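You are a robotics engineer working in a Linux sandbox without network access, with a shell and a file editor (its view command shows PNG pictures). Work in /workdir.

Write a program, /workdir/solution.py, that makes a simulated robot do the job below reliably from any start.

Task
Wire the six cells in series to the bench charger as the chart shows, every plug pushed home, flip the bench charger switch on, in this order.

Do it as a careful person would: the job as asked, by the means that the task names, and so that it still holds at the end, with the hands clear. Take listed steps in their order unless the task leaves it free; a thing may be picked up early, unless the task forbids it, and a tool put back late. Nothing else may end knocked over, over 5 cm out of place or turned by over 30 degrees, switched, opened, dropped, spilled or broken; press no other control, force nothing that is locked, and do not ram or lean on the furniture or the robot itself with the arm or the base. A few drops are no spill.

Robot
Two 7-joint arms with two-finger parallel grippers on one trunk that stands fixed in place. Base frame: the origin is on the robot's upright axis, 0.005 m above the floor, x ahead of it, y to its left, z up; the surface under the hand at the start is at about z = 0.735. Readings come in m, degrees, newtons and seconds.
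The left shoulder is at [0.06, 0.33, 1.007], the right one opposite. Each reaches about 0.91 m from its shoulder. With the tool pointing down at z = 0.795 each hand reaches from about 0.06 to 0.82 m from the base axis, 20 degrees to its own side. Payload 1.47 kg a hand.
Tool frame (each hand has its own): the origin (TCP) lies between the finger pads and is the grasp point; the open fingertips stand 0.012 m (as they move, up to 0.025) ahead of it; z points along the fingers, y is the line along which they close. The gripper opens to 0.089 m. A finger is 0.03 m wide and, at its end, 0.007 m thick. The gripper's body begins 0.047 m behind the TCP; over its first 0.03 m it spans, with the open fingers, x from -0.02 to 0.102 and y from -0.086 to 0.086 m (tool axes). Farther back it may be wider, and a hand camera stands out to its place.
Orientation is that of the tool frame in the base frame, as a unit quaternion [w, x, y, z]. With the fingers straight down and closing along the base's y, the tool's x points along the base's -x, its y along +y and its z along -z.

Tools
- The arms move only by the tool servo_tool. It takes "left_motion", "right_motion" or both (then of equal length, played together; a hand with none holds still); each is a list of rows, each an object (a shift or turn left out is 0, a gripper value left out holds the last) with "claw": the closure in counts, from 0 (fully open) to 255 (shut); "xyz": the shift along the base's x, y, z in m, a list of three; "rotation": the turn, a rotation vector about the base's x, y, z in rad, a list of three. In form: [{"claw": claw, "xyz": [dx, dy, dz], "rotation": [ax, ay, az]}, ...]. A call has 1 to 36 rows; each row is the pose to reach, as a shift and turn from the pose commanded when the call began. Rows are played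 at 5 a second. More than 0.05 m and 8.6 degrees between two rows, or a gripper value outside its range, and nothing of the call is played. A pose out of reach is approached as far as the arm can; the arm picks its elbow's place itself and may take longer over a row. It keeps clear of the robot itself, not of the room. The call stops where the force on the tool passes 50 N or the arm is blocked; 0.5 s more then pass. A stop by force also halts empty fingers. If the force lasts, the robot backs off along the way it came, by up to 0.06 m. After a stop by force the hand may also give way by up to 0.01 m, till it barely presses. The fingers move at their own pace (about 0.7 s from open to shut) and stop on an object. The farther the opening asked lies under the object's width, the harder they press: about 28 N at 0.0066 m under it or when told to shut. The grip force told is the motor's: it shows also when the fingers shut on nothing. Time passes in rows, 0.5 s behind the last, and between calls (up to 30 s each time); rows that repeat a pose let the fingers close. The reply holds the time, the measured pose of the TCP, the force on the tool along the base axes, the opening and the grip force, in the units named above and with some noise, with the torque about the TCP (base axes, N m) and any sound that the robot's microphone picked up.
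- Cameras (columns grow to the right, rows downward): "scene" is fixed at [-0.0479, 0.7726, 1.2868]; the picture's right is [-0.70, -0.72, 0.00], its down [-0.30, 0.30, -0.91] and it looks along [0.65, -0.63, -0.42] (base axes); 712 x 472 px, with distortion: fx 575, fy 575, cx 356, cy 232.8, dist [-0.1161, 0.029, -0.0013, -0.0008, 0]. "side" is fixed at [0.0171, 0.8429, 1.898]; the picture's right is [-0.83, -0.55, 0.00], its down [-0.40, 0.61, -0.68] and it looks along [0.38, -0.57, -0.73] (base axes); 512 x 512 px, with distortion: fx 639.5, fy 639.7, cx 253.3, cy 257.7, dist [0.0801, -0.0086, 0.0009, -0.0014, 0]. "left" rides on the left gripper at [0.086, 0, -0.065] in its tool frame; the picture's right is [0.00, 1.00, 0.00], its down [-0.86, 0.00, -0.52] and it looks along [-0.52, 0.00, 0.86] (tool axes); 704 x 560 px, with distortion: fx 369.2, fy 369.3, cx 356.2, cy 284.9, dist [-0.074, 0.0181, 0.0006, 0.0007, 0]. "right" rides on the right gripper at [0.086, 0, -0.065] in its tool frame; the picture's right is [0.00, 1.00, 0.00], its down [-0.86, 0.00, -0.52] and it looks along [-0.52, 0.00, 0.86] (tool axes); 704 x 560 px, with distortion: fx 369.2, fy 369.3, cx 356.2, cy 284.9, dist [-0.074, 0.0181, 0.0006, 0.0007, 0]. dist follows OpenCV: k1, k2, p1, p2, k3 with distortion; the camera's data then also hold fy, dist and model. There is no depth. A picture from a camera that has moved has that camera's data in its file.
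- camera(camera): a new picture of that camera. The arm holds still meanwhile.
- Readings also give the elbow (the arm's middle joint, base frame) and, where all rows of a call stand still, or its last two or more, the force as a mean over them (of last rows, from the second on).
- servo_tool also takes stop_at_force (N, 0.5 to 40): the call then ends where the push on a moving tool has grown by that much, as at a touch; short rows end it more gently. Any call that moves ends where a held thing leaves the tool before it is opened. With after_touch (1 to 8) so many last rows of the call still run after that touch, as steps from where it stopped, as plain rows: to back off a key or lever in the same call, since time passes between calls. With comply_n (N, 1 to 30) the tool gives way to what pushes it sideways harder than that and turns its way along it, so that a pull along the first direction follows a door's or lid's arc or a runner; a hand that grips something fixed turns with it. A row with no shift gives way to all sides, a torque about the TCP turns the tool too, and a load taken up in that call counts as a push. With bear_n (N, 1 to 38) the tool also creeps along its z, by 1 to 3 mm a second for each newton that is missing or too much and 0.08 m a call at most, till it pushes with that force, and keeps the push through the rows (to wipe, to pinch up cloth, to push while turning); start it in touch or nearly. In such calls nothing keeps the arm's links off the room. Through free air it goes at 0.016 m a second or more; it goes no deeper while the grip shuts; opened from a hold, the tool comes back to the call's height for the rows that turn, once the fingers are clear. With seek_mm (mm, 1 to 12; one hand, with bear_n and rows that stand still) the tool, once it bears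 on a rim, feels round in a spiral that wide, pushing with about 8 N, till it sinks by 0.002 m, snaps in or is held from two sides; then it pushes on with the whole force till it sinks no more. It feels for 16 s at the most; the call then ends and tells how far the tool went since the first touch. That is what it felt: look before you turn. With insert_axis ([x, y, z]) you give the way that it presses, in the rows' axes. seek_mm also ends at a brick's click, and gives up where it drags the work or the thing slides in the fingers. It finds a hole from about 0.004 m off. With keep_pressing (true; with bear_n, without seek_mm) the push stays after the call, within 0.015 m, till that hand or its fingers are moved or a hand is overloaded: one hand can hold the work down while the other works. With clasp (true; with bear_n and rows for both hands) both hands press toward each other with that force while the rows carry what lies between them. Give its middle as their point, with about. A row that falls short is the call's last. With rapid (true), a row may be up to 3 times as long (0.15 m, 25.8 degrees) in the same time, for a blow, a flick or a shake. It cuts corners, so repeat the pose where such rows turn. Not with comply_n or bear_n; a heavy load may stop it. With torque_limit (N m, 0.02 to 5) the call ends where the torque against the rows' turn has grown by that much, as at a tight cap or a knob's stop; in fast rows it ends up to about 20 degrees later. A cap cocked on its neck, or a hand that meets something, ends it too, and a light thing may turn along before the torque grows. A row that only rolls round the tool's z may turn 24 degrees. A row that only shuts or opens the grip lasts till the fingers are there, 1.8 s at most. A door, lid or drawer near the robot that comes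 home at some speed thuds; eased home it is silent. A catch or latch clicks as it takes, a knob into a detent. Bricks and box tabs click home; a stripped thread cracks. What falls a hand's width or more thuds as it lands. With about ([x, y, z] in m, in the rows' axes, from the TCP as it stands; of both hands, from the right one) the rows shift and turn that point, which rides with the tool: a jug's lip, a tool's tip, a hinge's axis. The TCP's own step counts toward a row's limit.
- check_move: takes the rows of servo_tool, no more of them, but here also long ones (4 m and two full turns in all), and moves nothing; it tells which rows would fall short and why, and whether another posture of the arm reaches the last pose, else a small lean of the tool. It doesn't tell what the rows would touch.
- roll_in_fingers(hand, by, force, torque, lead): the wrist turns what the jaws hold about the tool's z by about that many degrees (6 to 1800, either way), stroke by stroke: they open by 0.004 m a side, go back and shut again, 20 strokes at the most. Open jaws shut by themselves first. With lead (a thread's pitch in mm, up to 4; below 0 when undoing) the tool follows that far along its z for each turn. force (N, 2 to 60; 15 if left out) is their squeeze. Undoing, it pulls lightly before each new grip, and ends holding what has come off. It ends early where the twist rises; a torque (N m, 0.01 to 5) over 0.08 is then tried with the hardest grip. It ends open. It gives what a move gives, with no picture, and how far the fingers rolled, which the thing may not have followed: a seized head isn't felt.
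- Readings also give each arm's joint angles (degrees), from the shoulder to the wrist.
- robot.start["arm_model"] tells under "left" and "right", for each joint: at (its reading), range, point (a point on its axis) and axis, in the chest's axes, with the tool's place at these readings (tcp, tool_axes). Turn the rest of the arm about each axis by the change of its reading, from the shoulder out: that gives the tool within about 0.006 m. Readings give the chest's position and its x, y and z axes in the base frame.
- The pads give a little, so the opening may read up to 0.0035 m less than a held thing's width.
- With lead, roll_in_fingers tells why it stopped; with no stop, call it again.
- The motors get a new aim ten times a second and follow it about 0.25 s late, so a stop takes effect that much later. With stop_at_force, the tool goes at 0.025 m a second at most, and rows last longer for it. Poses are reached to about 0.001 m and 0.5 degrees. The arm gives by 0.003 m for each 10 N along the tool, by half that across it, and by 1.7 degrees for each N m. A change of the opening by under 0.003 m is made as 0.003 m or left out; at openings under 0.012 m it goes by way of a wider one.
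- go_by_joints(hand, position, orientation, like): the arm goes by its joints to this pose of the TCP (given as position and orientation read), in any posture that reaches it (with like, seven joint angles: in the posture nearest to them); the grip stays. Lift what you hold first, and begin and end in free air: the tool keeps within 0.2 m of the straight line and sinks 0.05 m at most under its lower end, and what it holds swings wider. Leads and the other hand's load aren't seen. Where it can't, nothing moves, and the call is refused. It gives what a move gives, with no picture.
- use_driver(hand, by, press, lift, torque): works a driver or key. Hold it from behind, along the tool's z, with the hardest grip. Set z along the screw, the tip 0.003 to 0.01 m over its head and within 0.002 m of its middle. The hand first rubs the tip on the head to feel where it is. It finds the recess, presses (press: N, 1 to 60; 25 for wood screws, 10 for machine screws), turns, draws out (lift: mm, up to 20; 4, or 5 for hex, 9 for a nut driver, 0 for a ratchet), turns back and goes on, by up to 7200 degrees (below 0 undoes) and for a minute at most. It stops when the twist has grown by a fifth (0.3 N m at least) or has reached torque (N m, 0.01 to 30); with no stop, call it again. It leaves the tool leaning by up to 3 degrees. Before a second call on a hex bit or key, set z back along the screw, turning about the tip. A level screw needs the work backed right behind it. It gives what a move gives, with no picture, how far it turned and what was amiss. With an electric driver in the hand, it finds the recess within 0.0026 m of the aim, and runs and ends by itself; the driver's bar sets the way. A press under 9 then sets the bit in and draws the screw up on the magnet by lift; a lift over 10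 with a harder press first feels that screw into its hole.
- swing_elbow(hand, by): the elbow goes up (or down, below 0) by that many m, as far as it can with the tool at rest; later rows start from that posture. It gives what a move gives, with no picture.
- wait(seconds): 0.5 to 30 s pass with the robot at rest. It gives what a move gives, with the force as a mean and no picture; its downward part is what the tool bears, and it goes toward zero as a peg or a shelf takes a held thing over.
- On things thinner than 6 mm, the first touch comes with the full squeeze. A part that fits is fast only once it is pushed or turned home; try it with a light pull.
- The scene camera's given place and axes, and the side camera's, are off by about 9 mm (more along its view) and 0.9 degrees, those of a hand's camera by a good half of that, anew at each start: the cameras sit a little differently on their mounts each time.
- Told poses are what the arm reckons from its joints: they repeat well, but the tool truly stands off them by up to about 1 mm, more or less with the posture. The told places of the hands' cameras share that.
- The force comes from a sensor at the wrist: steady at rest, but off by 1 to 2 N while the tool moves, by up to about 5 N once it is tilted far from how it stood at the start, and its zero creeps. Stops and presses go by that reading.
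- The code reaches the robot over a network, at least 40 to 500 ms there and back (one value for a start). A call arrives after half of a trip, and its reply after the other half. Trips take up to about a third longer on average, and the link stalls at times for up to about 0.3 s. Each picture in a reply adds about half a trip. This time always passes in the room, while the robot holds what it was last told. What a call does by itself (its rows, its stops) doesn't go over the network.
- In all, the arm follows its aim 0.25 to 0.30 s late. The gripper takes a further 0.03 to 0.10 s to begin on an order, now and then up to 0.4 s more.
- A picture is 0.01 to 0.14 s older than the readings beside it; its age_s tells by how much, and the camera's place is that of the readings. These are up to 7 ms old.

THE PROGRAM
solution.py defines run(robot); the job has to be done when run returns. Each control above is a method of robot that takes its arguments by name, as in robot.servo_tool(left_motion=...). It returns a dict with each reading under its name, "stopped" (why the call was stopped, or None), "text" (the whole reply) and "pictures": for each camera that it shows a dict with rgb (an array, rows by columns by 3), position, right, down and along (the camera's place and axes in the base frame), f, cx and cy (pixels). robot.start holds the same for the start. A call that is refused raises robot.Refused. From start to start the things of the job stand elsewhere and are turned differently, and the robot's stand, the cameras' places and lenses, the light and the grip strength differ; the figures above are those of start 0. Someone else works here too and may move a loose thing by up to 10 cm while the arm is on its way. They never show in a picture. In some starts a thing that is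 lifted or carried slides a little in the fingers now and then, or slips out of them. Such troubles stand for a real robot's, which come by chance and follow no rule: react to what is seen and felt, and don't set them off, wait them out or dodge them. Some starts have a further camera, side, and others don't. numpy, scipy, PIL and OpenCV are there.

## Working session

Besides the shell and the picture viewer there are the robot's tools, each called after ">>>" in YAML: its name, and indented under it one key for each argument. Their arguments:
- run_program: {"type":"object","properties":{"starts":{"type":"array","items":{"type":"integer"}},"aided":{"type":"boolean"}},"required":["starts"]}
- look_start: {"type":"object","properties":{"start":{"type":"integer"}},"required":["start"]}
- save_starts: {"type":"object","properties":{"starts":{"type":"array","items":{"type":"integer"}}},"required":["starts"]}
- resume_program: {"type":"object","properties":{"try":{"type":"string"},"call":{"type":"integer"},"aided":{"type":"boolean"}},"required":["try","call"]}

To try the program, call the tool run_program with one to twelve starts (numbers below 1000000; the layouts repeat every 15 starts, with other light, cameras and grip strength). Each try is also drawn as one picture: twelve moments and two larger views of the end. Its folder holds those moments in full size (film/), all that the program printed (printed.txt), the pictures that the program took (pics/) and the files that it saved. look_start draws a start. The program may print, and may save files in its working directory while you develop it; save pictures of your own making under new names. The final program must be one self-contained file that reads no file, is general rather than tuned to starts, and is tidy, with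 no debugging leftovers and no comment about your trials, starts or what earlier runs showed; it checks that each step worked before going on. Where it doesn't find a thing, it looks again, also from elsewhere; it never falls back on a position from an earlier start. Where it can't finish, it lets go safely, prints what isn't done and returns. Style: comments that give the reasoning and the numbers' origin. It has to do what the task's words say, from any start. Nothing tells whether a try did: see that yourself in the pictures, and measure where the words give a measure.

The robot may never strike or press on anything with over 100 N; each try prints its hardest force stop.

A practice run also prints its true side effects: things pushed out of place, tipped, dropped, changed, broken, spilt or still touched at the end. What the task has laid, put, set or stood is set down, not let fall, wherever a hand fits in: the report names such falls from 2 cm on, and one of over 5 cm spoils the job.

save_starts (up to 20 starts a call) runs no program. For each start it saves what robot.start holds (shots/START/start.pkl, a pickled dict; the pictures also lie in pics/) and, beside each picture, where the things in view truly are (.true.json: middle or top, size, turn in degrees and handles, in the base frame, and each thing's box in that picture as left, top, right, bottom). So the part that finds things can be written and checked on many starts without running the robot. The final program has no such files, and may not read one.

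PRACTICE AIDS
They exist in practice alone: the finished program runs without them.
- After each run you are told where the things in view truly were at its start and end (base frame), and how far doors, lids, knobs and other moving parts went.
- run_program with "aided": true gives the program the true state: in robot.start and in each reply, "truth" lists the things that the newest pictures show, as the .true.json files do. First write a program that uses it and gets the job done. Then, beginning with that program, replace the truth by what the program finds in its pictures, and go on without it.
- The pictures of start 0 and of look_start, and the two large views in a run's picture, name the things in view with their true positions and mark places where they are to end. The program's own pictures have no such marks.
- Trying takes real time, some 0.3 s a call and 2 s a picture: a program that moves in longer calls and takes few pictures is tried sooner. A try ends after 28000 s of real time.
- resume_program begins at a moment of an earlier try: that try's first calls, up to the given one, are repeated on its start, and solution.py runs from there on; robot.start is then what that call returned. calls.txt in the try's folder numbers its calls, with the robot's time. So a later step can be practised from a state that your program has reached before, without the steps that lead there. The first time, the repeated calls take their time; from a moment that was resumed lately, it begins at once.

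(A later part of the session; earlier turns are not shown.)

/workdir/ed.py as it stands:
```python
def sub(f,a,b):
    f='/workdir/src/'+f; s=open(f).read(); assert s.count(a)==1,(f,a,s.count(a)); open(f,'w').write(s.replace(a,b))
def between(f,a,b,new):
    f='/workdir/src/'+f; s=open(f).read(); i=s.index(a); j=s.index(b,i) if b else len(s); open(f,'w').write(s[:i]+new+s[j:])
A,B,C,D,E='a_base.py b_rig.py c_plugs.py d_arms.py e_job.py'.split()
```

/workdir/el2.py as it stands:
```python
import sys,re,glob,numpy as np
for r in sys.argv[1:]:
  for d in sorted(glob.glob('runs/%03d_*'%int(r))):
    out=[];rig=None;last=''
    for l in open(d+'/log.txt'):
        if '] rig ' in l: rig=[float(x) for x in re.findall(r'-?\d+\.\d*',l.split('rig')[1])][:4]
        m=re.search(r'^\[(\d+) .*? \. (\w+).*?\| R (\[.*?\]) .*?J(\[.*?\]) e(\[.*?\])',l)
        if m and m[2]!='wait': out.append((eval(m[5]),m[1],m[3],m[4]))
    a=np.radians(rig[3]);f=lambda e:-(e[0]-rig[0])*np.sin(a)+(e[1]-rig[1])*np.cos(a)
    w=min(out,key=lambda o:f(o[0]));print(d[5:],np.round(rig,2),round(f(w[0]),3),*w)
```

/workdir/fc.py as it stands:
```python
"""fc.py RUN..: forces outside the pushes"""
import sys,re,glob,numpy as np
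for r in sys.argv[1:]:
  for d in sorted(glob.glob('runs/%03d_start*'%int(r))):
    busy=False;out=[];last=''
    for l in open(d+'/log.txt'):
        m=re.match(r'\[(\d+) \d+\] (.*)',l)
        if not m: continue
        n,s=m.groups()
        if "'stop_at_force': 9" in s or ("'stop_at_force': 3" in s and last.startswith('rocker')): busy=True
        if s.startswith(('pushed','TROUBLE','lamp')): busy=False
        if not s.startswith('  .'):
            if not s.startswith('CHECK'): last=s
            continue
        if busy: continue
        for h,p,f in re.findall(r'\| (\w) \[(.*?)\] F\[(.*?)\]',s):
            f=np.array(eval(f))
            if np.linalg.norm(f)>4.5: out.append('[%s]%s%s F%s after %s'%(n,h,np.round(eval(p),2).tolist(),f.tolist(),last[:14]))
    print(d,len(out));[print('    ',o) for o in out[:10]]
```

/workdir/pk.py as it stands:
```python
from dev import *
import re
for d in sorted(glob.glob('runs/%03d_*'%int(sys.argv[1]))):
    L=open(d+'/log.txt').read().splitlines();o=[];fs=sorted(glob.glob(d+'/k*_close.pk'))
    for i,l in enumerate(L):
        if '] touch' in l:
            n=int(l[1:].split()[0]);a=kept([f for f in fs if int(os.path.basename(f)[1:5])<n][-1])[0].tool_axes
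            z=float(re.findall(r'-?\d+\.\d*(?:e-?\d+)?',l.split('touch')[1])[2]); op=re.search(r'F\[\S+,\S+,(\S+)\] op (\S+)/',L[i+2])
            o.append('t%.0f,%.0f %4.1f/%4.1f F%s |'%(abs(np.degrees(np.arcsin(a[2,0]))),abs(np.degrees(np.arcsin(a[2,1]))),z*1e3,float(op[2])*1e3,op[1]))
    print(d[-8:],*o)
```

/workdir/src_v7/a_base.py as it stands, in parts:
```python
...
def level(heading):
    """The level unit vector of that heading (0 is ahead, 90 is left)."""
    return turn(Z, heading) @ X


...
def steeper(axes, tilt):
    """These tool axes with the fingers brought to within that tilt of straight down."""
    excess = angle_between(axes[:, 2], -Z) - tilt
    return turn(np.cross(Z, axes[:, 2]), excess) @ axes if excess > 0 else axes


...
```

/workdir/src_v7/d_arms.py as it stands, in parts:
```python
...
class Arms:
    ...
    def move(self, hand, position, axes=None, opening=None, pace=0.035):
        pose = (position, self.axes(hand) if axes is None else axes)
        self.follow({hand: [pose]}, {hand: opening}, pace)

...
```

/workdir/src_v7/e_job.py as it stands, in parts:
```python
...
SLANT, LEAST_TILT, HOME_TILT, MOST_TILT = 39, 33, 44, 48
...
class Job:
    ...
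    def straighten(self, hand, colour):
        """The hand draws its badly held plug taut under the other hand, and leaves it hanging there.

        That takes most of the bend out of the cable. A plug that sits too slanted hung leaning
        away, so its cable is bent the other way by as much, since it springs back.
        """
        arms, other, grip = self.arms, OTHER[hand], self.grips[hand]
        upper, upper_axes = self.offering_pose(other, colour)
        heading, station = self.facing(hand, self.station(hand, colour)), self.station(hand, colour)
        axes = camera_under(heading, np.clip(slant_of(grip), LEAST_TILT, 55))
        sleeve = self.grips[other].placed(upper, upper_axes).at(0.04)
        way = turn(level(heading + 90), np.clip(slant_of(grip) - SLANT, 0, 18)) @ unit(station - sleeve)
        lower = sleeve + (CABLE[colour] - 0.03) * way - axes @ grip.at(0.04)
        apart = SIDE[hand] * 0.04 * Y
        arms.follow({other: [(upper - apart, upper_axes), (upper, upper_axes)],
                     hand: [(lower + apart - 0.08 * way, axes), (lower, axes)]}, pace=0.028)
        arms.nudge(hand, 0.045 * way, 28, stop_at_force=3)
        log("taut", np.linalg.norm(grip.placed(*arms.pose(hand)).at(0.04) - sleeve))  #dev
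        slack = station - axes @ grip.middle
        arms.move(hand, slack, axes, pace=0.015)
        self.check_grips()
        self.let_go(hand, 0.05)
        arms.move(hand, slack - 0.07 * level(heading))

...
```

>>> run_program:
  starts: [150,152,154,155,156,157,158,159,160,161,162,164]

```text
start 150: the program ran to its end; ended at 961 s after 595 calls; force stops 0; side effects: none; picture: runs/046_start150/film.png
truly, at the start (base frame, m): blue lead middle [0.474, 0.168, 0.735]; blue plug middle [0.409, 0.222, 0.738], turned -115.0 degrees; blue plug middle [0.391, 0.184, 0.738], turned -115.0 degrees; blue lead middle [0.584, 0.35, 0.735]; blue plug middle [0.517, 0.402, 0.738], turned -113.0 degrees; blue plug middle [0.501, 0.363, 0.738], turned -113.0 degrees; blue lead middle [0.672, 0.424, 0.735]; blue plug middle [0.612, 0.484, 0.738], turned -120.0 degrees; blue plug middle [0.591, 0.447, 0.738], turned -120.0 degrees; blue lead middle [0.816, 0.338, 0.735]; blue plug middle [0.732, 0.326, 0.738], turned -67.0 degrees; blue plug middle [0.748, 0.288, 0.738], turned -67.0 degrees; blue lead middle [0.833, 0.4, 0.735]; blue plug middle [0.763, 0.444, 0.738], turned -109.0 degrees; blue plug middle [0.748, 0.405, 0.738], turned -105.0 degrees; red lead middle [0.566, -0.226, 0.735]
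truly, at the end (base frame, m): blue lead middle [0.668, 0.056, 0.92]; blue plug middle [0.672, 0.028, 0.839], turned 53.0 degrees; blue plug middle [0.672, 0.076, 0.839], turned 86.0 degrees; blue lead middle [0.664, 0.146, 0.92]; blue plug middle [0.672, 0.118, 0.839], turned 60.0 degrees; blue plug middle [0.672, 0.166, 0.839], turned 88.0 degrees; blue lead middle [0.574, 0.056, 0.92]; blue plug middle [0.582, 0.027, 0.839], turned 60.0 degrees; blue plug middle [0.582, 0.076, 0.839], turned 86.0 degrees; blue lead middle [0.615, 0.14, 0.876]; blue plug middle [0.582, 0.166, 0.839], turned 120.0 degrees; blue plug middle [0.582, 0.117, 0.839], turned -15.0 degrees; blue lead middle [0.623, 0.227, 0.913]; blue plug middle [0.582, 0.207, 0.839], turned 56.0 degrees; blue plug middle [0.672, 0.208, 0.839], turned 72.0 degrees; red lead middle [0.727, -0.054, 0.858]
all plugs are home and the charger is on
calls 595 sim 961.4 real 1866

start 152: the program ran to its end; ended at 1135 s after 655 calls; force stops 0; side effects: none; picture: runs/046_start152/film.png
truly, at the start (base frame, m): blue lead middle [0.64, 0.281, 0.738]; blue plug middle [0.556, 0.286, 0.741], turned -79.0 degrees; blue plug middle [0.563, 0.245, 0.741], turned -79.0 degrees; blue lead middle [0.568, 0.355, 0.738]; blue plug middle [0.497, 0.4, 0.741], turned -108.0 degrees; blue plug middle [0.484, 0.36, 0.741], turned -108.0 degrees; blue lead middle [0.742, 0.384, 0.738]; blue plug middle [0.693, 0.434, 0.741], turned -126.0 degrees; blue plug middle [0.669, 0.4, 0.741], turned -126.0 degrees; blue lead middle [0.811, 0.221, 0.738]; blue plug middle [0.747, 0.277, 0.741], turned -116.0 degrees; blue plug middle [0.728, 0.239, 0.741], turned -116.0 degrees; blue lead middle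 [0.856, 0.378, 0.738]; blue plug middle [0.772, 0.372, 0.741], turned -71.0 degrees; blue plug middle [0.785, 0.332, 0.741], turned -72.0 degrees; red lead middle [0.669, -0.264, 0.737]
truly, at the end (base frame, m): blue lead middle [0.732, 0.096, 0.883]; blue plug middle [0.7, 0.126, 0.842], turned 130.0 degrees; blue plug middle [0.694, 0.078, 0.842], turned -29.0 degrees; blue lead middle [0.683, 0.017, 0.923]; blue plug middle [0.685, -0.012, 0.842], turned 48.0 degrees; blue plug middle [0.69, 0.036, 0.842], turned 87.0 degrees; blue lead middle [0.608, 0.125, 0.895]; blue plug middle [0.605, 0.088, 0.842], turned 90.0 degrees; blue plug middle [0.61, 0.135, 0.842], turned 166.0 degrees; blue lead middle [0.631, 0.017, 0.88]; blue plug middle [0.6, 0.046, 0.842], turned 118.0 degrees; blue plug middle [0.595, -0.002, 0.842], turned -25.0 degrees; blue lead middle [0.661, 0.143, 0.886]; blue plug middle [0.704, 0.168, 0.842], turned 94.0 degrees; blue plug middle [0.615, 0.177, 0.842], turned -14.0 degrees; red lead middle [0.727, -0.1, 0.859]
all plugs are home and the charger is on
calls 655 sim 1134.5 real 2261

start 154: the program ran to its end; ended at 927 s after 594 calls; force stops 0; side effects: none; picture: runs/046_start154/film.png
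truly, at the start (base frame, m): blue lead middle [0.667, 0.196, 0.749]; blue plug middle [0.607, 0.248, 0.752], turned -118.0 degrees; blue plug middle [0.587, 0.211, 0.752], turned -118.0 degrees; blue lead middle [0.699, 0.295, 0.749]; blue plug middle [0.624, 0.337, 0.752], turned -101.0 degrees; blue plug middle [0.616, 0.296, 0.752], turned -101.0 degrees; blue lead middle [0.514, 0.383, 0.749]; blue plug middle [0.434, 0.413, 0.752], turned -96.0 degrees; blue plug middle [0.43, 0.371, 0.752], turned -96.0 degrees; blue lead middle [0.798, 0.203, 0.749]; blue plug middle [0.725, 0.238, 0.752], turned -109.0 degrees; blue plug middle [0.712, 0.199, 0.752], turned -110.0 degrees; blue lead middle [0.801, 0.355, 0.749]; blue plug middle [0.717, 0.363, 0.752], turned -81.0 degrees; blue plug middle [0.723, 0.322, 0.752], turned -81.0 degrees; red lead middle [0.643, -0.311, 0.751]
truly, at the end (base frame, m): blue lead middle [0.71, 0.058, 0.896]; blue plug middle [0.671, 0.087, 0.854], turned 133.0 degrees; blue plug middle [0.673, 0.039, 0.853], turned -28.0 degrees; blue lead middle [0.619, -0.034, 0.896]; blue plug middle [0.584, -0.006, 0.854], turned 125.0 degrees; blue plug middle [0.586, -0.054, 0.853], turned -38.0 degrees; blue lead middle [0.672, -0.024, 0.935]; blue plug middle [0.676, -0.051, 0.853], turned 50.0 degrees; blue plug middle [0.674, -0.003, 0.853], turned 86.0 degrees; blue lead middle [0.632, 0.099, 0.901]; blue plug middle [0.67, 0.129, 0.853], turned 112.0 degrees; blue plug middle [0.58, 0.126, 0.853], turned -3.0 degrees; blue lead middle [0.616, 0.058, 0.893]; blue plug middle [0.582, 0.084, 0.853], turned 122.0 degrees; blue plug middle [0.583, 0.036, 0.853], turned -26.0 degrees; red lead middle [0.735, -0.137, 0.877]
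all plugs are home and the charger is on
calls 594 sim 927.2 real 1855

start 155: the program ran to its end; ended at 1047 s after 618 calls; force stops 0; side effects: none; picture: runs/046_start155/film.png
truly, at the start (base frame, m): blue lead middle [0.663, 0.312, 0.734]; blue plug middle [0.583, 0.341, 0.737], turned -95.0 degrees; blue plug middle [0.579, 0.299, 0.737], turned -95.0 degrees; blue lead middle [0.496, 0.373, 0.734]; blue plug middle [0.411, 0.368, 0.737], turned -72.0 degrees; blue plug middle [0.424, 0.328, 0.737], turned -72.0 degrees; blue lead middle [0.505, 0.498, 0.734]; blue plug middle [0.422, 0.484, 0.737], turned -66.0 degrees; blue plug middle [0.439, 0.446, 0.737], turned -66.0 degrees; blue lead middle [0.826, 0.325, 0.734]; blue plug middle [0.742, 0.311, 0.737], turned -66.0 degrees; blue plug middle [0.759, 0.273, 0.737], turned -66.0 degrees; blue lead middle [0.779, 0.387, 0.734]; blue plug middle [0.712, 0.439, 0.737], turned -113.0 degrees; blue plug middle [0.696, 0.4, 0.737], turned -113.0 degrees; red lead middle [0.534, -0.167, 0.734]
truly, at the end (base frame, m): blue lead middle [0.612, 0.164, 0.879]; blue plug middle [0.577, 0.19, 0.838], turned 133.0 degrees; blue plug middle [0.577, 0.142, 0.838], turned -22.0 degrees; blue lead middle [0.701, 0.163, 0.878]; blue plug middle [0.667, 0.189, 0.838], turned 127.0 degrees; blue plug middle [0.667, 0.141, 0.838], turned -20.0 degrees; blue lead middle [0.699, 0.072, 0.876]; blue plug middle [0.666, 0.099, 0.838], turned 119.0 degrees; blue plug middle [0.665, 0.051, 0.838], turned -24.0 degrees; blue lead middle [0.627, 0.202, 0.885]; blue plug middle [0.668, 0.231, 0.838], turned 100.0 degrees; blue plug middle [0.578, 0.232, 0.838], turned -20.0 degrees;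 blue lead middle [0.568, 0.081, 0.919]; blue plug middle [0.575, 0.052, 0.838], turned 62.0 degrees; blue plug middle [0.576, 0.1, 0.838], turned 86.0 degrees; red lead middle [0.697, -0.025, 0.833]
all plugs are home and the charger is on
calls 618 sim 1046.9 real 2009

start 156: the program ran to its end; ended at 1013 s after 636 calls; force stops 0; side effects: none; picture: runs/046_start156/film.png
truly, at the start (base frame, m): blue lead middle [0.48, 0.266, 0.752]; blue plug middle [0.417, 0.322, 0.755], turned -117.0 degrees; blue plug middle [0.398, 0.285, 0.755], turned -117.0 degrees; blue lead middle [0.642, 0.363, 0.752]; blue plug middle [0.563, 0.393, 0.755], turned -96.0 degrees; blue plug middle [0.558, 0.352, 0.755], turned -96.0 degrees; blue lead middle [0.501, 0.43, 0.752]; blue plug middle [0.42, 0.453, 0.755], turned -92.0 degrees; blue plug middle [0.418, 0.411, 0.755], turned -92.0 degrees; blue lead middle [0.789, 0.346, 0.752]; blue plug middle [0.706, 0.365, 0.755], turned -89.0 degrees; blue plug middle [0.708, 0.323, 0.755], turned -89.0 degrees; blue lead middle [0.858, 0.426, 0.752]; blue plug middle [0.776, 0.446, 0.755], turned -90.0 degrees; blue plug middle [0.776, 0.404, 0.755], turned -90.0 degrees; red lead middle [0.564, -0.194, 0.751]
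truly, at the end (base frame, m): blue lead middle [0.698, 0.086, 0.937]; blue plug middle [0.701, 0.058, 0.856], turned 56.0 degrees; blue plug middle [0.697, 0.106, 0.856], turned 86.0 degrees; blue lead middle [0.604, 0.078, 0.937]; blue plug middle [0.612, 0.049, 0.856], turned 43.0 degrees; blue plug middle [0.607, 0.097, 0.856], turned 97.0 degrees; blue lead middle [0.687, 0.175, 0.937]; blue plug middle [0.693, 0.148, 0.856], turned 62.0 degrees; blue plug middle [0.688, 0.196, 0.856], turned 85.0 degrees; blue lead middle [0.635, 0.164, 0.895]; blue plug middle [0.598, 0.187, 0.856], turned 129.0 degrees; blue plug middle [0.603, 0.139, 0.856], turned -21.0 degrees; blue lead middle [0.648, 0.203, 0.901]; blue plug middle [0.684, 0.237, 0.856], turned 109.0 degrees; blue plug middle [0.594, 0.229, 0.856], turned -22.0 degrees; red lead middle [0.753, -0.022, 0.86]
all plugs are home and the charger is on
calls 636 sim 1013.3 real 2053

start 157: the program ran to its end; ended at 1132 s after 625 calls; force stops 0; side effects: none; picture: runs/046_start157/film.png
truly, at the start (base frame, m): blue lead middle [0.548, 0.128, 0.772]; blue plug middle [0.492, 0.095, 0.75], turned -56.0 degrees; blue plug middle [0.515, 0.06, 0.75], turned -57.0 degrees; blue lead middle [0.525, 0.326, 0.748]; blue plug middle [0.445, 0.293, 0.75], turned -56.0 degrees; blue plug middle [0.475, 0.26, 0.75], turned -50.0 degrees; blue lead middle [0.525, 0.332, 0.75]; blue plug middle [0.469, 0.397, 0.75], turned -128.0 degrees; blue plug middle [0.45, 0.367, 0.75], turned -128.0 degrees; blue lead middle [0.798, 0.197, 0.747]; blue plug middle [0.714, 0.207, 0.75], turned -82.0 degrees; blue plug middle [0.719, 0.166, 0.75], turned -83.0 degrees; blue lead middle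 [0.852, 0.332, 0.747]; blue plug middle [0.768, 0.321, 0.75], turned -68.0 degrees; blue plug middle [0.783, 0.282, 0.75], turned -68.0 degrees; red lead middle [0.664, -0.344, 0.746]
truly, at the end (base frame, m): blue lead middle [0.564, -0.042, 0.894]; blue plug middle [0.592, -0.022, 0.851], turned 4.0 degrees; blue plug middle [0.59, -0.07, 0.851], turned 108.0 degrees; blue lead middle [0.718, 0.035, 0.89]; blue plug middle [0.685, 0.064, 0.851], turned 122.0 degrees; blue plug middle [0.683, 0.016, 0.851], turned -29.0 degrees; blue lead middle [0.672, -0.041, 0.919]; blue plug middle [0.68, -0.074, 0.851], turned 47.0 degrees; blue plug middle [0.682, -0.026, 0.851], turned 101.0 degrees; blue lead middle [0.629, 0.04, 0.89]; blue plug middle [0.595, 0.068, 0.851], turned 130.0 degrees; blue plug middle [0.593, 0.02, 0.851], turned -30.0 degrees; blue lead middle [0.646, 0.079, 0.895]; blue plug middle [0.687, 0.106, 0.851], turned 89.0 degrees; blue plug middle [0.597, 0.11, 0.851], turned -14.0 degrees; red lead middle [0.732, -0.158, 0.871]
all plugs are home and the charger is on
calls 625 sim 1132.0 real 2261

start 158: the program ran to its end; ended at 1044 s after 598 calls; force stops 0; side effects: none; picture: runs/046_start158/film.png
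truly, at the start (base frame, m): blue lead middle [0.573, 0.234, 0.736]; blue plug middle [0.496, 0.269, 0.739], turned -100.0 degrees; blue plug middle [0.489, 0.228, 0.739], turned -100.0 degrees; blue lead middle [0.695, 0.379, 0.736]; blue plug middle [0.611, 0.367, 0.739], turned -65.0 degrees; blue plug middle [0.629, 0.33, 0.739], turned -65.0 degrees; blue lead middle [0.555, 0.342, 0.736]; blue plug middle [0.479, 0.378, 0.739], turned -101.0 degrees; blue plug middle [0.471, 0.337, 0.739], turned -101.0 degrees; blue lead middle [0.794, 0.266, 0.736]; blue plug middle [0.717, 0.301, 0.739], turned -100.0 degrees; blue plug middle [0.71, 0.26, 0.739], turned -100.0 degrees; blue lead middle [0.825, 0.429, 0.736]; blue plug middle [0.743, 0.407, 0.739], turned -60.0 degrees; blue plug middle [0.764, 0.371, 0.739], turned -61.0 degrees; red lead middle [0.572, -0.154, 0.736]
truly, at the end (base frame, m): blue lead middle [0.751, 0.109, 0.881]; blue plug middle [0.714, 0.135, 0.84], turned 129.0 degrees; blue plug middle [0.718, 0.087, 0.84], turned -30.0 degrees; blue lead middle [0.668, 0.01, 0.878]; blue plug middle [0.632, 0.038, 0.84], turned 114.0 degrees; blue plug middle [0.636, -0.01, 0.84], turned -35.0 degrees; blue lead middle [0.759, 0.019, 0.882]; blue plug middle [0.722, 0.045, 0.84], turned 131.0 degrees; blue plug middle [0.726, -0.003, 0.84], turned -37.0 degrees; blue lead middle [0.66, 0.102, 0.877]; blue plug middle [0.625, 0.127, 0.84], turned 115.0 degrees; blue plug middle [0.628, 0.079, 0.84], turned -26.0 degrees; blue lead middle [0.674, 0.144, 0.883]; blue plug middle [0.711, 0.177, 0.84], turned 100.0 degrees; blue plug middle [0.621, 0.169, 0.84], turned -14.0 degrees; red lead middle [0.79, -0.077, 0.861]
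all plugs are home and the charger is on
calls 598 sim 1044.2 real 1994

start 159: the program ran to its end; ended at 1108 s after 660 calls; force stops 0; side effects: none; picture: runs/046_start159/film.png
truly, at the start (base frame, m): blue lead middle [0.539, 0.173, 0.752]; blue plug middle [0.496, 0.174, 0.745], turned -109.0 degrees; blue plug middle [0.482, 0.135, 0.745], turned -109.0 degrees; blue lead middle [0.622, 0.398, 0.742]; blue plug middle [0.551, 0.352, 0.745], turned -43.0 degrees; blue plug middle [0.582, 0.323, 0.745], turned -43.0 degrees; blue lead middle [0.497, 0.386, 0.742]; blue plug middle [0.424, 0.429, 0.745], turned -106.0 degrees; blue plug middle [0.413, 0.388, 0.745], turned -106.0 degrees; blue lead middle [0.832, 0.328, 0.742]; blue plug middle [0.751, 0.305, 0.745], turned -59.0 degrees; blue plug middle [0.772, 0.269, 0.745], turned -59.0 degrees; blue lead middle [0.757, 0.475, 0.742]; blue plug middle [0.685, 0.43, 0.745], turned -43.0 degrees; blue plug middle [0.716, 0.401, 0.745], turned -43.0 degrees; red lead middle [0.733, -0.275, 0.743]
truly, at the end (base frame, m): blue lead middle [0.63, 0.199, 0.902]; blue plug middle [0.597, 0.186, 0.846], turned -68.0 degrees; blue plug middle [0.686, 0.201, 0.846], turned 134.0 degrees; blue lead middle [0.731, 0.137, 0.885]; blue plug middle [0.693, 0.159, 0.846], turned 127.0 degrees; blue plug middle [0.701, 0.112, 0.846], turned -24.0 degrees; blue lead middle [0.746, 0.046, 0.887]; blue plug middle [0.707, 0.07, 0.846], turned 132.0 degrees; blue plug middle [0.715, 0.023, 0.846], turned -34.0 degrees; blue lead middle [0.642, 0.123, 0.885]; blue plug middle [0.604, 0.145, 0.846], turned 127.0 degrees; blue plug middle [0.612, 0.098, 0.846], turned -22.0 degrees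; blue lead middle [0.657, 0.033, 0.888]; blue plug middle [0.618, 0.056, 0.846], turned 132.0 degrees; blue plug middle [0.626, 0.009, 0.846], turned -34.0 degrees; red lead middle [0.782, -0.052, 0.865]
all plugs are home and the charger is on
calls 660 sim 1108.4 real 2300

start 160: the program ran to its end; ended at 1008 s after 625 calls; force stops 0; side effects: none; picture: runs/046_start160/film.png
truly, at the start (base frame, m): blue lead middle [0.545, 0.324, 0.748]; blue plug middle [0.468, 0.324, 0.751], turned -88.0 degrees; blue plug middle [0.469, 0.282, 0.751], turned -88.0 degrees; blue lead middle [0.498, 0.456, 0.748]; blue plug middle [0.417, 0.48, 0.751], turned -92.0 degrees; blue plug middle [0.416, 0.438, 0.751], turned -92.0 degrees; blue lead middle [0.585, 0.55, 0.748]; blue plug middle [0.5, 0.553, 0.751], turned -78.0 degrees; blue plug middle [0.509, 0.512, 0.751], turned -78.0 degrees; blue lead middle [0.776, 0.387, 0.748]; blue plug middle [0.695, 0.41, 0.751], turned -91.0 degrees; blue plug middle [0.694, 0.368, 0.751], turned -91.0 degrees; blue lead middle [0.79, 0.486, 0.748]; blue plug middle [0.713, 0.52, 0.751], turned -99.0 degrees; blue plug middle [0.706, 0.478, 0.751], turned -99.0 degrees; red lead middle [0.75, -0.135, 0.748]
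truly, at the end (base frame, m): blue lead middle [0.64, 0.251, 0.893]; blue plug middle [0.682, 0.282, 0.852], turned 136.0 degrees; blue plug middle [0.592, 0.276, 0.852], turned -3.0 degrees; blue lead middle [0.686, 0.13, 0.933]; blue plug middle [0.692, 0.102, 0.852], turned 57.0 degrees; blue plug middle [0.69, 0.15, 0.852], turned 89.0 degrees; blue lead middle [0.68, 0.22, 0.933]; blue plug middle [0.687, 0.192, 0.852], turned 63.0 degrees; blue plug middle [0.684, 0.24, 0.852], turned 88.0 degrees; blue lead middle [0.629, 0.21, 0.889]; blue plug middle [0.594, 0.234, 0.852], turned 120.0 degrees; blue plug middle [0.597, 0.186, 0.852], turned -17.0 degrees; blue lead middle [0.594, 0.125, 0.933]; blue plug middle [0.603, 0.096, 0.852], turned 56.0 degrees; blue plug middle [0.6, 0.144, 0.852], turned 86.0 degrees; red lead middle [0.754, 0.013, 0.876]
all plugs are home and the charger is on
calls 625 sim 1007.6 real 2041

start 161: the program ran to its end; ended at 1004 s after 608 calls; force stops 0; side effects: none; picture: runs/046_start161/film.png
truly, at the start (base frame, m): blue lead middle [0.506, 0.258, 0.748]; blue plug middle [0.421, 0.257, 0.751], turned -75.0 degrees; blue plug middle [0.432, 0.216, 0.751], turned -75.0 degrees; blue lead middle [0.646, 0.341, 0.748]; blue plug middle [0.564, 0.36, 0.751], turned -88.0 degrees; blue plug middle [0.565, 0.318, 0.751], turned -88.0 degrees; blue lead middle [0.526, 0.373, 0.748]; blue plug middle [0.464, 0.401, 0.751], turned -123.0 degrees; blue plug middle [0.442, 0.366, 0.751], turned -123.0 degrees; blue lead middle [0.812, 0.224, 0.748]; blue plug middle [0.733, 0.255, 0.751], turned -97.0 degrees; blue plug middle [0.728, 0.213, 0.751], turned -97.0 degrees; blue lead middle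 [0.862, 0.367, 0.748]; blue plug middle [0.779, 0.352, 0.751], turned -65.0 degrees; blue plug middle [0.797, 0.314, 0.751], turned -65.0 degrees; red lead middle [0.524, -0.245, 0.748]
truly, at the end (base frame, m): blue lead middle [0.71, -0.016, 0.896]; blue plug middle [0.677, 0.014, 0.852], turned 132.0 degrees; blue plug middle [0.673, -0.034, 0.852], turned -39.0 degrees; blue lead middle [0.58, 0.003, 0.933]; blue plug middle [0.583, -0.026, 0.852], turned 51.0 degrees; blue plug middle [0.587, 0.022, 0.852], turned 85.0 degrees; blue lead middle [0.707, 0.059, 0.892]; blue plug middle [0.68, 0.056, 0.852], turned 102.0 degrees; blue plug middle [0.684, 0.104, 0.852], turned -65.0 degrees; blue lead middle [0.624, 0.085, 0.887]; blue plug middle [0.595, 0.113, 0.852], turned 109.0 degrees; blue plug middle [0.591, 0.063, 0.852], turned -11.0 degrees; blue lead middle [0.644, 0.121, 0.895]; blue plug middle [0.688, 0.146, 0.852], turned 88.0 degrees; blue plug middle [0.597, 0.155, 0.852], turned -12.0 degrees; red lead middle [0.721, -0.134, 0.879]
all plugs are home and the charger is on
calls 608 sim 1003.5 real 1976

start 162: the program ran to its end; ended at 1045 s after 607 calls; force stops 0; side effects: none; picture: runs/046_start162/film.png
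truly, at the start (base frame, m): blue lead middle [0.683, 0.259, 0.737]; blue plug middle [0.604, 0.239, 0.74], turned -57.0 degrees; blue plug middle [0.627, 0.204, 0.74], turned -57.0 degrees; blue lead middle [0.671, 0.323, 0.737]; blue plug middle [0.591, 0.351, 0.74], turned -95.0 degrees; blue plug middle [0.587, 0.31, 0.74], turned -95.0 degrees; blue lead middle [0.674, 0.424, 0.737]; blue plug middle [0.59, 0.435, 0.74], turned -83.0 degrees; blue plug middle [0.595, 0.393, 0.74], turned -83.0 degrees; blue lead middle [0.81, 0.245, 0.737]; blue plug middle [0.73, 0.274, 0.74], turned -96.0 degrees; blue plug middle [0.726, 0.232, 0.74], turned -96.0 degrees; blue lead middle [0.853, 0.38, 0.737]; blue plug middle [0.77, 0.366, 0.74], turned -66.0 degrees; blue plug middle [0.787, 0.327, 0.74], turned -66.0 degrees; red lead middle [0.652, -0.296, 0.737]
truly, at the end (base frame, m): blue lead middle [0.652, -0.022, 0.885]; blue plug middle [0.613, 0.009, 0.841], turned 130.0 degrees; blue plug middle [0.619, -0.039, 0.841], turned -41.0 degrees; blue lead middle [0.73, 0.084, 0.882]; blue plug middle [0.693, 0.108, 0.841], turned 130.0 degrees; blue plug middle [0.698, 0.061, 0.841], turned -31.0 degrees; blue lead middle [0.703, -0.002, 0.923]; blue plug middle [0.708, -0.029, 0.841], turned 42.0 degrees; blue plug middle [0.703, 0.019, 0.841], turned 88.0 degrees; blue lead middle [0.641, 0.074, 0.881]; blue plug middle [0.603, 0.098, 0.841], turned 131.0 degrees; blue plug middle [0.609, 0.05, 0.841], turned -28.0 degrees; blue lead middle [0.653, 0.116, 0.886]; blue plug middle [0.688, 0.15, 0.841], turned 104.0 degrees; blue plug middle [0.598, 0.14, 0.841], turned -13.0 degrees; red lead middle [0.774, -0.108, 0.863]
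all plugs are home and the charger is on
calls 607 sim 1044.6 real 2057

start 164: the program ran to its end; ended at 1216 s after 603 calls; force stops 0; side effects: none; picture: runs/046_start164/film.png
truly, at the start (base frame, m): blue lead middle [0.48, 0.134, 0.753]; blue plug middle [0.423, 0.127, 0.755], turned -96.0 degrees; blue plug middle [0.418, 0.085, 0.755], turned -95.0 degrees; blue lead middle [0.518, 0.322, 0.752]; blue plug middle [0.436, 0.3, 0.755], turned -60.0 degrees; blue plug middle [0.458, 0.263, 0.755], turned -60.0 degrees; blue lead middle [0.662, 0.367, 0.752]; blue plug middle [0.581, 0.39, 0.755], turned -91.0 degrees; blue plug middle [0.58, 0.348, 0.755], turned -91.0 degrees; blue lead middle [0.83, 0.197, 0.752]; blue plug middle [0.771, 0.257, 0.755], turned -121.0 degrees; blue plug middle [0.749, 0.221, 0.755], turned -121.0 degrees; blue lead middle [0.757, 0.254, 0.752]; blue plug middle [0.675, 0.275, 0.755], turned -90.0 degrees; blue plug middle [0.675, 0.233, 0.755], turned -90.0 degrees; red lead middle [0.639, -0.31, 0.751]
truly, at the end (base frame, m): blue lead middle [0.579, 0.044, 0.891]; blue plug middle [0.554, 0.038, 0.856], turned 106.0 degrees; blue plug middle [0.555, 0.086, 0.856], turned -55.0 degrees; blue lead middle [0.677, -0.033, 0.894]; blue plug middle [0.644, -0.004, 0.856], turned 117.0 degrees; blue plug middle [0.644, -0.052, 0.856], turned -33.0 degrees; blue lead middle [0.679, 0.058, 0.895]; blue plug middle [0.645, 0.086, 0.856], turned 127.0 degrees; blue plug middle [0.644, 0.038, 0.856], turned -27.0 degrees; blue lead middle [0.601, 0.132, 0.876]; blue plug middle [0.555, 0.128, 0.856], turned -135.0 degrees; blue plug middle [0.645, 0.128, 0.856], turned 178.0 degrees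; blue lead middle [0.587, -0.031, 0.894]; blue plug middle [0.554, -0.004, 0.856], turned 120.0 degrees; blue plug middle [0.554, -0.052, 0.856], turned -28.0 degrees; red lead middle [0.699, -0.137, 0.876]
all plugs are home and the charger is on
calls 603 sim 1215.3 real 2251
```

```bash
cd /workdir; python el2.py 46 | cut -c1-200; grep -E "TROUBLE|leant|blocked|REFUSED|thud|hardest" runs/046_*/log.txt | cut -c1-220; python fc.py 46 | cut -c1-220 | head -40; python pk.py 46 | cut -c1-260
```

```text
046_start150 [0.63 0.1  0.83 0.09] -0.466 [0.06, -0.37, 1.3] 423 [0.5001,-0.1999,1.0325] [49,-15,-28,123,-12,59,-159]
046_start152 [ 0.65  0.06  0.83 -6.17] -0.493 [0.06, -0.37, 1.3] 476 [0.4999,-0.2003,1.0352] [48,-14,-28,122,-12,60,-156]
046_start154 [0.63 0.02 0.84 1.62] -0.37 [0.06, -0.37, 1.3] 417 [0.5004,-0.2006,1.046] [51,-15,-30,120,-14,62,-151]
046_start155 [ 0.62  0.12  0.83 -0.69] -0.498 [0.06, -0.37, 1.3] 447 [0.5002,-0.2004,1.0326] [51,-15,-30,123,-12,59,-161]
046_start156 [0.65 0.12 0.85 5.49] -0.433 [0.05, -0.37, 1.3] 457 [0.5,-0.2009,1.0488] [46,-15,-26,121,-11,61,-159]
046_start157 [ 0.64 -0.    0.84 -2.22] -0.401 [0.28, -0.39, 1.2] 298 [0.6386,-0.4439,0.7719] [-14,38,1,96,10,48,-20]
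046_start158 [0.68 0.06 0.83 5.04] -0.367 [0.06, -0.36, 1.3] 424 [0.5002,-0.1999,1.0324] [39,-13,-19,123,-10,59,-155]
046_start159 [0.66 0.08 0.83 9.09] -0.352 [0.3, -0.33, 1.18] 285 [0.7472,-0.3724,0.7814] [1,43,-4,96,-38,18,62]
046_start160 [0.64 0.17 0.84 3.42] -0.521 [0.05, -0.39, 1.3] 558 [0.3573,0.0284,1.0346] [74,-21,-8,142,-72,48,-78]
046_start161 [ 0.63  0.04  0.84 -4.65] -0.46 [-0.01, -0.37, 1.29] 36 [0.4111,-0.2009,0.9664] [26,-26,0,145,-15,52,58]
046_start162 [0.66 0.03 0.83 6.43] -0.392 [0.3, -0.4, 1.17] 286 [0.7468,-0.4095,0.7635] [-19,46,13,98,13,9,-36]
046_start164 [ 0.6   0.02  0.85 -0.39] -0.421 [0.03, -0.4, 1.3] 335 [0.4413,-0.1818,0.9536] [49,-23,-22,146,-34,44,-116]
runs/046_start152/log.txt:[49 79] TROUBLE the fingers got no good hold of the red plug
runs/046_start152/log.txt:[346 603] TROUBLE the black plug sat badly in the left hand
runs/046_start155/log.txt:[86 146] TROUBLE the red plug sat badly in the left hand
runs/046_start156/log.txt:[86 134] TROUBLE the red plug sat badly in the left hand
runs/046_start157/log.txt:[72 127] TROUBLE the hanging red plug went out of sight
runs/046_start159/log.txt:[560 948] TROUBLE the blue plug sat badly in the right hand
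runs/046_start159/log.txt:[589 996] TROUBLE the blue plug sat badly in the right hand
runs/046_start160/log.txt:[552 894] TROUBLE the blue plug sat badly in the right hand
runs/046_start150 0
runs/046_start152 0
runs/046_start154 0
runs/046_start155 0
runs/046_start156 0
runs/046_start157 0
runs/046_start158 0
runs/046_start159 0
runs/046_start160 0
runs/046_start161 0
runs/046_start162 0
runs/046_start164 0
start150 t0,0 -1.0/12.2 F0.0 | t0,0 -1.2/12.2 F0.2 | t0,0 -1.4/12.2 F-0.1 | t0,0 -1.1/12.2 F0.0 | t0,0 -1.3/12.2 F-0.3 | t0,0 -1.2/12.2 F0.1 | t15,0 -1.5/12.2 F-0.2 |
start152 t0,8  2.6/10.4 F0.3 | t0,4 -0.6/11.8 F0.1 | t0,0 -0.4/11.8 F0.4 | t0,0 -0.7/11.8 F0.2 | t0,0 -0.3/11.8 F0.7 | t15,0 -0.6/11.8 F0.3 | t0,0 -0.5/11.8 F0.5 | t15,0 -0.7/11.8 F0.5 |
start154 t15,0  3.1/12.0 F0.7 | t0,0  0.5/12.0 F-0.5 | t0,0  0.3/12.0 F-0.3 | t0,0 -0.4/12.0 F0.2 | t0,0  0.1/12.0 F-0.4 | t0,0  0.3/12.0 F-0.2 | t0,0  0.2/12.0 F-1.5 |
start155 t0,0 -1.4/11.9 F0.5 | t0,0 -1.1/11.9 F0.0 | t0,0 -1.0/11.9 F0.3 | t0,0 -1.4/11.9 F0.6 | t0,0 -0.8/11.9 F0.2 | t15,0 -1.3/11.9 F0.2 | t0,4 -0.7/11.9 F-0.1 |
start156 t0,0 -1.0/11.9 F0.3 | t0,0 -0.8/11.9 F0.1 | t0,0 -0.8/11.9 F0.1 | t0,0 -0.8/11.9 F0.2 | t0,0 -0.9/11.9 F0.2 | t0,0 -1.0/11.9 F0.2 | t15,0 -1.2/11.9 F0.4 |
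start157 t0,0 -1.4/12.1 F-0.4 | t0,0 -1.4/11.6 F0.0 | t0,0 -1.6/12.1 F0.2 | t0,8 -1.9/12.1 F-0.1 | t30,0 -1.4/11.6 F0.3 | t0,8 -1.9/12.1 F-0.2 | t15,0 -1.6/12.1 F-0.1 |
start158 t15,0  0.2/12.0 F0.4 | t0,0  0.2/12.0 F0.3 | t0,0  0.2/12.0 F0.3 | t0,0  0.1/12.0 F-0.2 | t0,0 -0.1/12.0 F0.6 | t0,0  0.1/12.0 F0.8 | t15,0  0.1/12.0 F0.4 |
start159 t0,0  0.2/11.7 F-0.1 | t0,0 -0.1/12.1 F-0.2 | t0,0 -0.4/12.1 F0.0 | t30,0 -0.2/12.1 F-0.1 | t0,0 -0.6/12.1 F-0.1 | t0,4 -0.8/12.1 F0.2 | t15,0 -0.3/12.1 F0.5 |
start160 t30,0 -1.1/12.0 F0.4 | t0,0 -0.5/12.0 F0.3 | t0,0 -0.5/12.0 F0.3 | t0,0 -0.8/12.0 F0.3 | t0,0 -0.6/12.0 F0.6 | t0,0 -0.6/12.0 F0.1 | t0,8 -1.0/12.0 F0.2 |
start161 t15,0 -1.0/12.0 F0.2 | t0,0 -0.8/12.0 F0.1 | t0,0 -0.5/12.0 F-0.2 | t0,0 -0.9/12.0 F-0.2 | t0,0 -0.6/12.0 F-0.2 | t0,0 -0.5/12.0 F-0.4 | t15,0 -0.4/12.0 F-0.1 |
start162 t0,0 -0.9/12.0 F-0.1 | t0,0 -1.1/12.0 F0.8 | t0,0 -1.1/12.0 F-0.1 | t15,0 -1.1/12.0 F0.0 | t0,8 -1.4/11.6 F-0.6 | t0,0 -1.1/12.0 F-0.4 | t15,0 -1.2/12.0 F-0.1 |
start164 t0,0 -0.7/12.2 F0.8 | t0,0 -1.2/12.2 F0.0 | t0,0 -1.1/12.2 F0.1 | t15,0 -0.7/12.2 F-0.4 | t0,0 -1.2/12.2 F-0.3 | t15,4 -1.0/12.2 F-0.3 | t0,0 -1.3/12.2 F0.0 |
```

View /workdir/runs/046_start152/film.png

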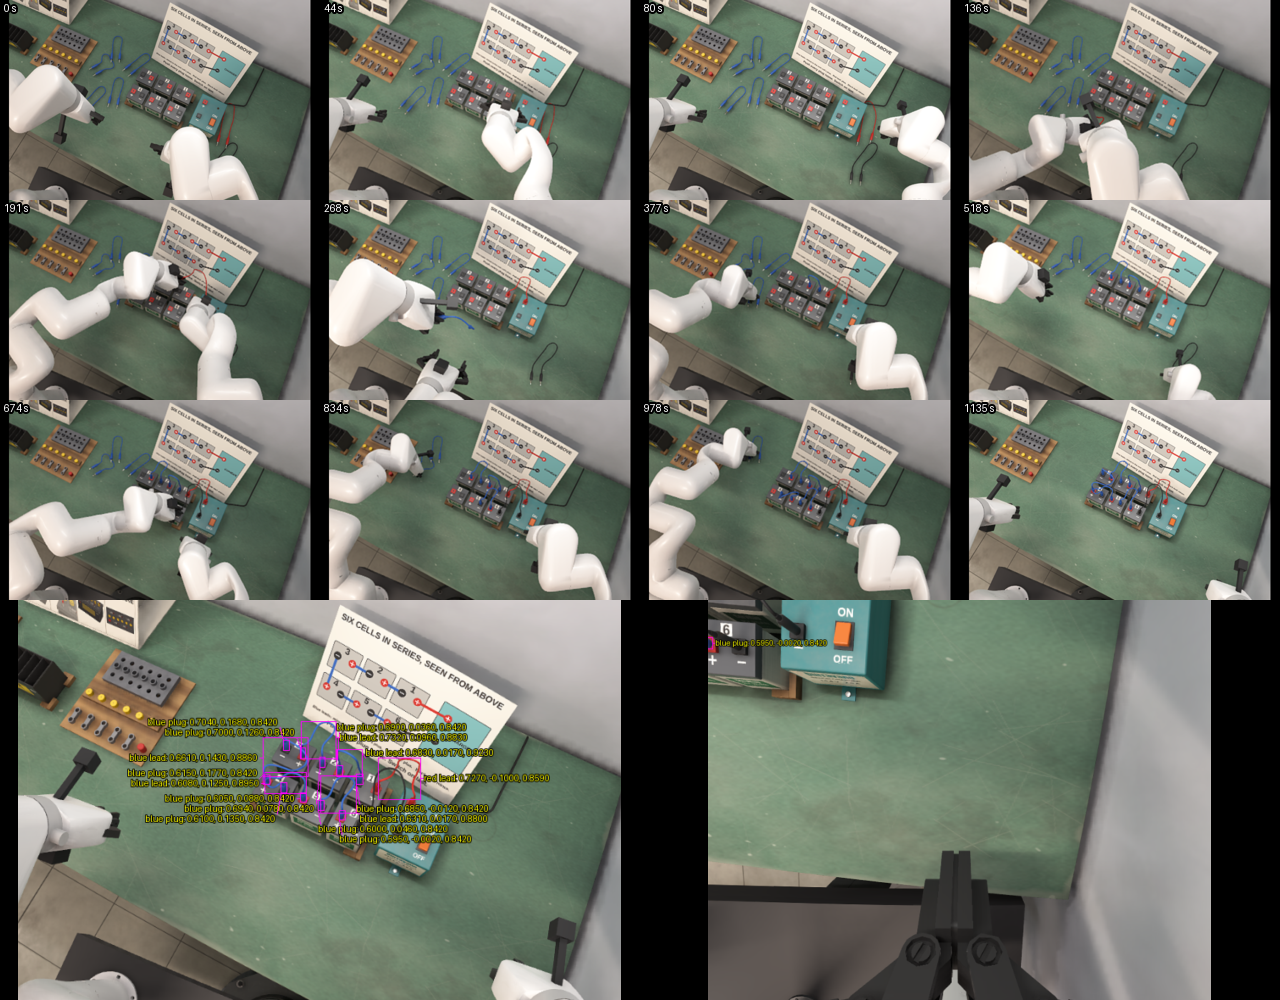

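```bash
cd /workdir && python - <<'E'
from ed import *
sub(E,"arms.move(hand, slack - 0.07 * level(heading))","arms.move(hand, slack - 0.07 * level(heading), steeper(axes, SLANT))")
E
awk -F'[][ ]' '$2>=58 && $2<=92' runs/046_start157/log.txt | grep -v -E "wait|camer" | cut -c1-210
```

```text
[58 100]   . servo  3s | L [0.4211,0.1243,0.8893] F[1.9,1.1,-1.2] op 0.0399/0 J[18,-15,8,155,75,25,77] e[0.03,0.33,1.3]
[59 102]   . servo  3s | L [0.4366,0.092,0.8895] F[2.2,1.5,-1.2] op 0.0399/0 J[20,-9,10,149,77,22,78] e[0.06,0.32,1.3]
[60 102] hanging Plug([0.4402 0.0862 0.8551], [0. 0. 1.], 0.93) guess [0.4417 0.0834 0.8708]
[60 102] between Plug([0.4396 0.0861 0.8563], [ 0.084 -0.07   0.994], 0.94) moved [-0.0005  0.0012  0.0004]
[61 104]   . servo  3s | L [0.4366,0.0922,0.8895] F[1.8,1.2,-1.3] op 0.0121/28 J[20,-9,10,149,77,22,78] e[0.06,0.32,1.3]
[61 104] CHECKPOINT
[62 108]   . servo  10s | R [0.4197,-0.0679,0.9949] F[-0.4,0.2,-0.2] op 0.0121/28 J[17,-6,19,119,2,67,0] e[0.07,-0.31,1.3] | L [0.4199,0.0927,1.1149] F[2.0,1.2,-1.6] op 0.0121/28 J[8,-33,12,135,41,54,119] e[-0.
[63 109]   . servo  4s | R [0.4197,-0.068,0.9949] F[-0.3,0.1,-0.1] op 0.0496/0 J[17,-6,19,119,2,67,0] e[0.07,-0.31,1.3]
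[64 112]   . servo  6s | R [0.4001,-0.1979,1.0354] F[-0.3,0.0,-0.2] op 0.0496/0 J[9,-22,10,128,4,75,-17] e[-0.01,-0.33,1.3]
[64 112] CHECKPOINT
[65 116]   . servo  11s | L [0.4579,0.0805,1.2545] F[0.3,0.0,-0.4] op 0.0121/28 J[21,15,24,49,-16,118,96] e[0.17,0.27,1.28]
[66 119]   . go_by  7s | R [0.33,0.0538,0.973] F[-0.4,0.9,-0.2] op 0.0496/0 J[65,-8,3,133,-48,52,-80] e[0.06,-0.32,1.3]
[67 121]   . servo  3s | R [0.3299,0.0536,0.9742] F[-0.5,0.9,0.0] op 0.0884/0 J[65,-8,3,132,-48,52,-80] e[0.06,-0.32,1.3]
[68 121] hanging Plug([0.4419 0.0931 0.9181], [-0.011 -0.407  0.914], 0.91) guess [0.44   0.05   0.9399]
[70 123] hanging Plug([0.4419 0.0911 0.9191], [-0.011 -0.407  0.914], 0.91) guess [0.44   0.05   0.9399]
[71 127]   . servo  8s | R [0.3836,0.1043,0.9511] F[-0.4,0.5,-0.3] op 0.0704/0 J[64,12,3,111,-46,62,-71] e[0.11,-0.23,1.28]
[72 127] hanging None guess [0.4417 0.085  0.9328]
[72 127] TROUBLE the hanging red plug went out of sight
[77 132]   . servo  2s | R [0.3838,0.1042,0.9511] F[-0.4,0.4,-0.4] op 0.0405/0 J[64,12,3,111,-46,62,-71] e[0.11,-0.23,1.28]
[78 134]   . servo  2s | R [0.3694,0.1137,0.9901] F[-0.3,0.5,-0.4] op 0.0405/0 J[65,11,5,107,-44,68,-73] e[0.1,-0.23,1.28]
[79 136]   . go_by  5s | R [0.4997,-0.1999,1.045] F[-0.4,-0.1,-0.3] op 0.0405/0 J[20,-12,0,119,-8,63,-139] e[0.05,-0.33,1.31]
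[79 136] CHECKPOINT
[80 138]   . servo  4s | L [0.4584,0.0822,1.2544] F[0.2,-0.3,-0.2] op 0.0121/28 J[21,15,24,50,-16,118,96] e[0.17,0.27,1.28]
[81 140]   . go_by  5s | R [0.3292,0.0545,0.973] F[-0.5,0.7,-0.4] op 0.0405/0 J[66,-8,3,132,-48,52,-79] e[0.06,-0.32,1.3]
[82 142]   . servo  4s | R [0.3296,0.0539,0.9741] F[-0.6,0.7,-0.1] op 0.0884/0 J[66,-8,3,132,-48,52,-80] e[0.06,-0.32,1.3]
[83 142] hanging Plug([0.5374 0.0284 0.9162], [-0.006 -0.208  0.978], 0.92) guess [0.44   0.05   0.9399]
[85 144] hanging Plug([0.502  0.0619 0.9148], [-0.009 -0.309  0.951], 0.95) guess [0.44   0.05   0.9399]
[87 148] hanging Plug([0.4683 0.0058 0.9188], [-0.003 -0.104  0.995], 0.87) guess [0.44   0.05   0.9399]
[89 152] hanging Plug([0.4401 0.0201 0.9171], [-0.006 -0.208  0.978], 0.93) guess [0.44   0.05   0.9399]
[91 157] hanging Plug([0.4694 0.0458 0.9164], [-0.009 -0.309  0.951], 0.89) guess [0.44   0.05   0.9399]
```

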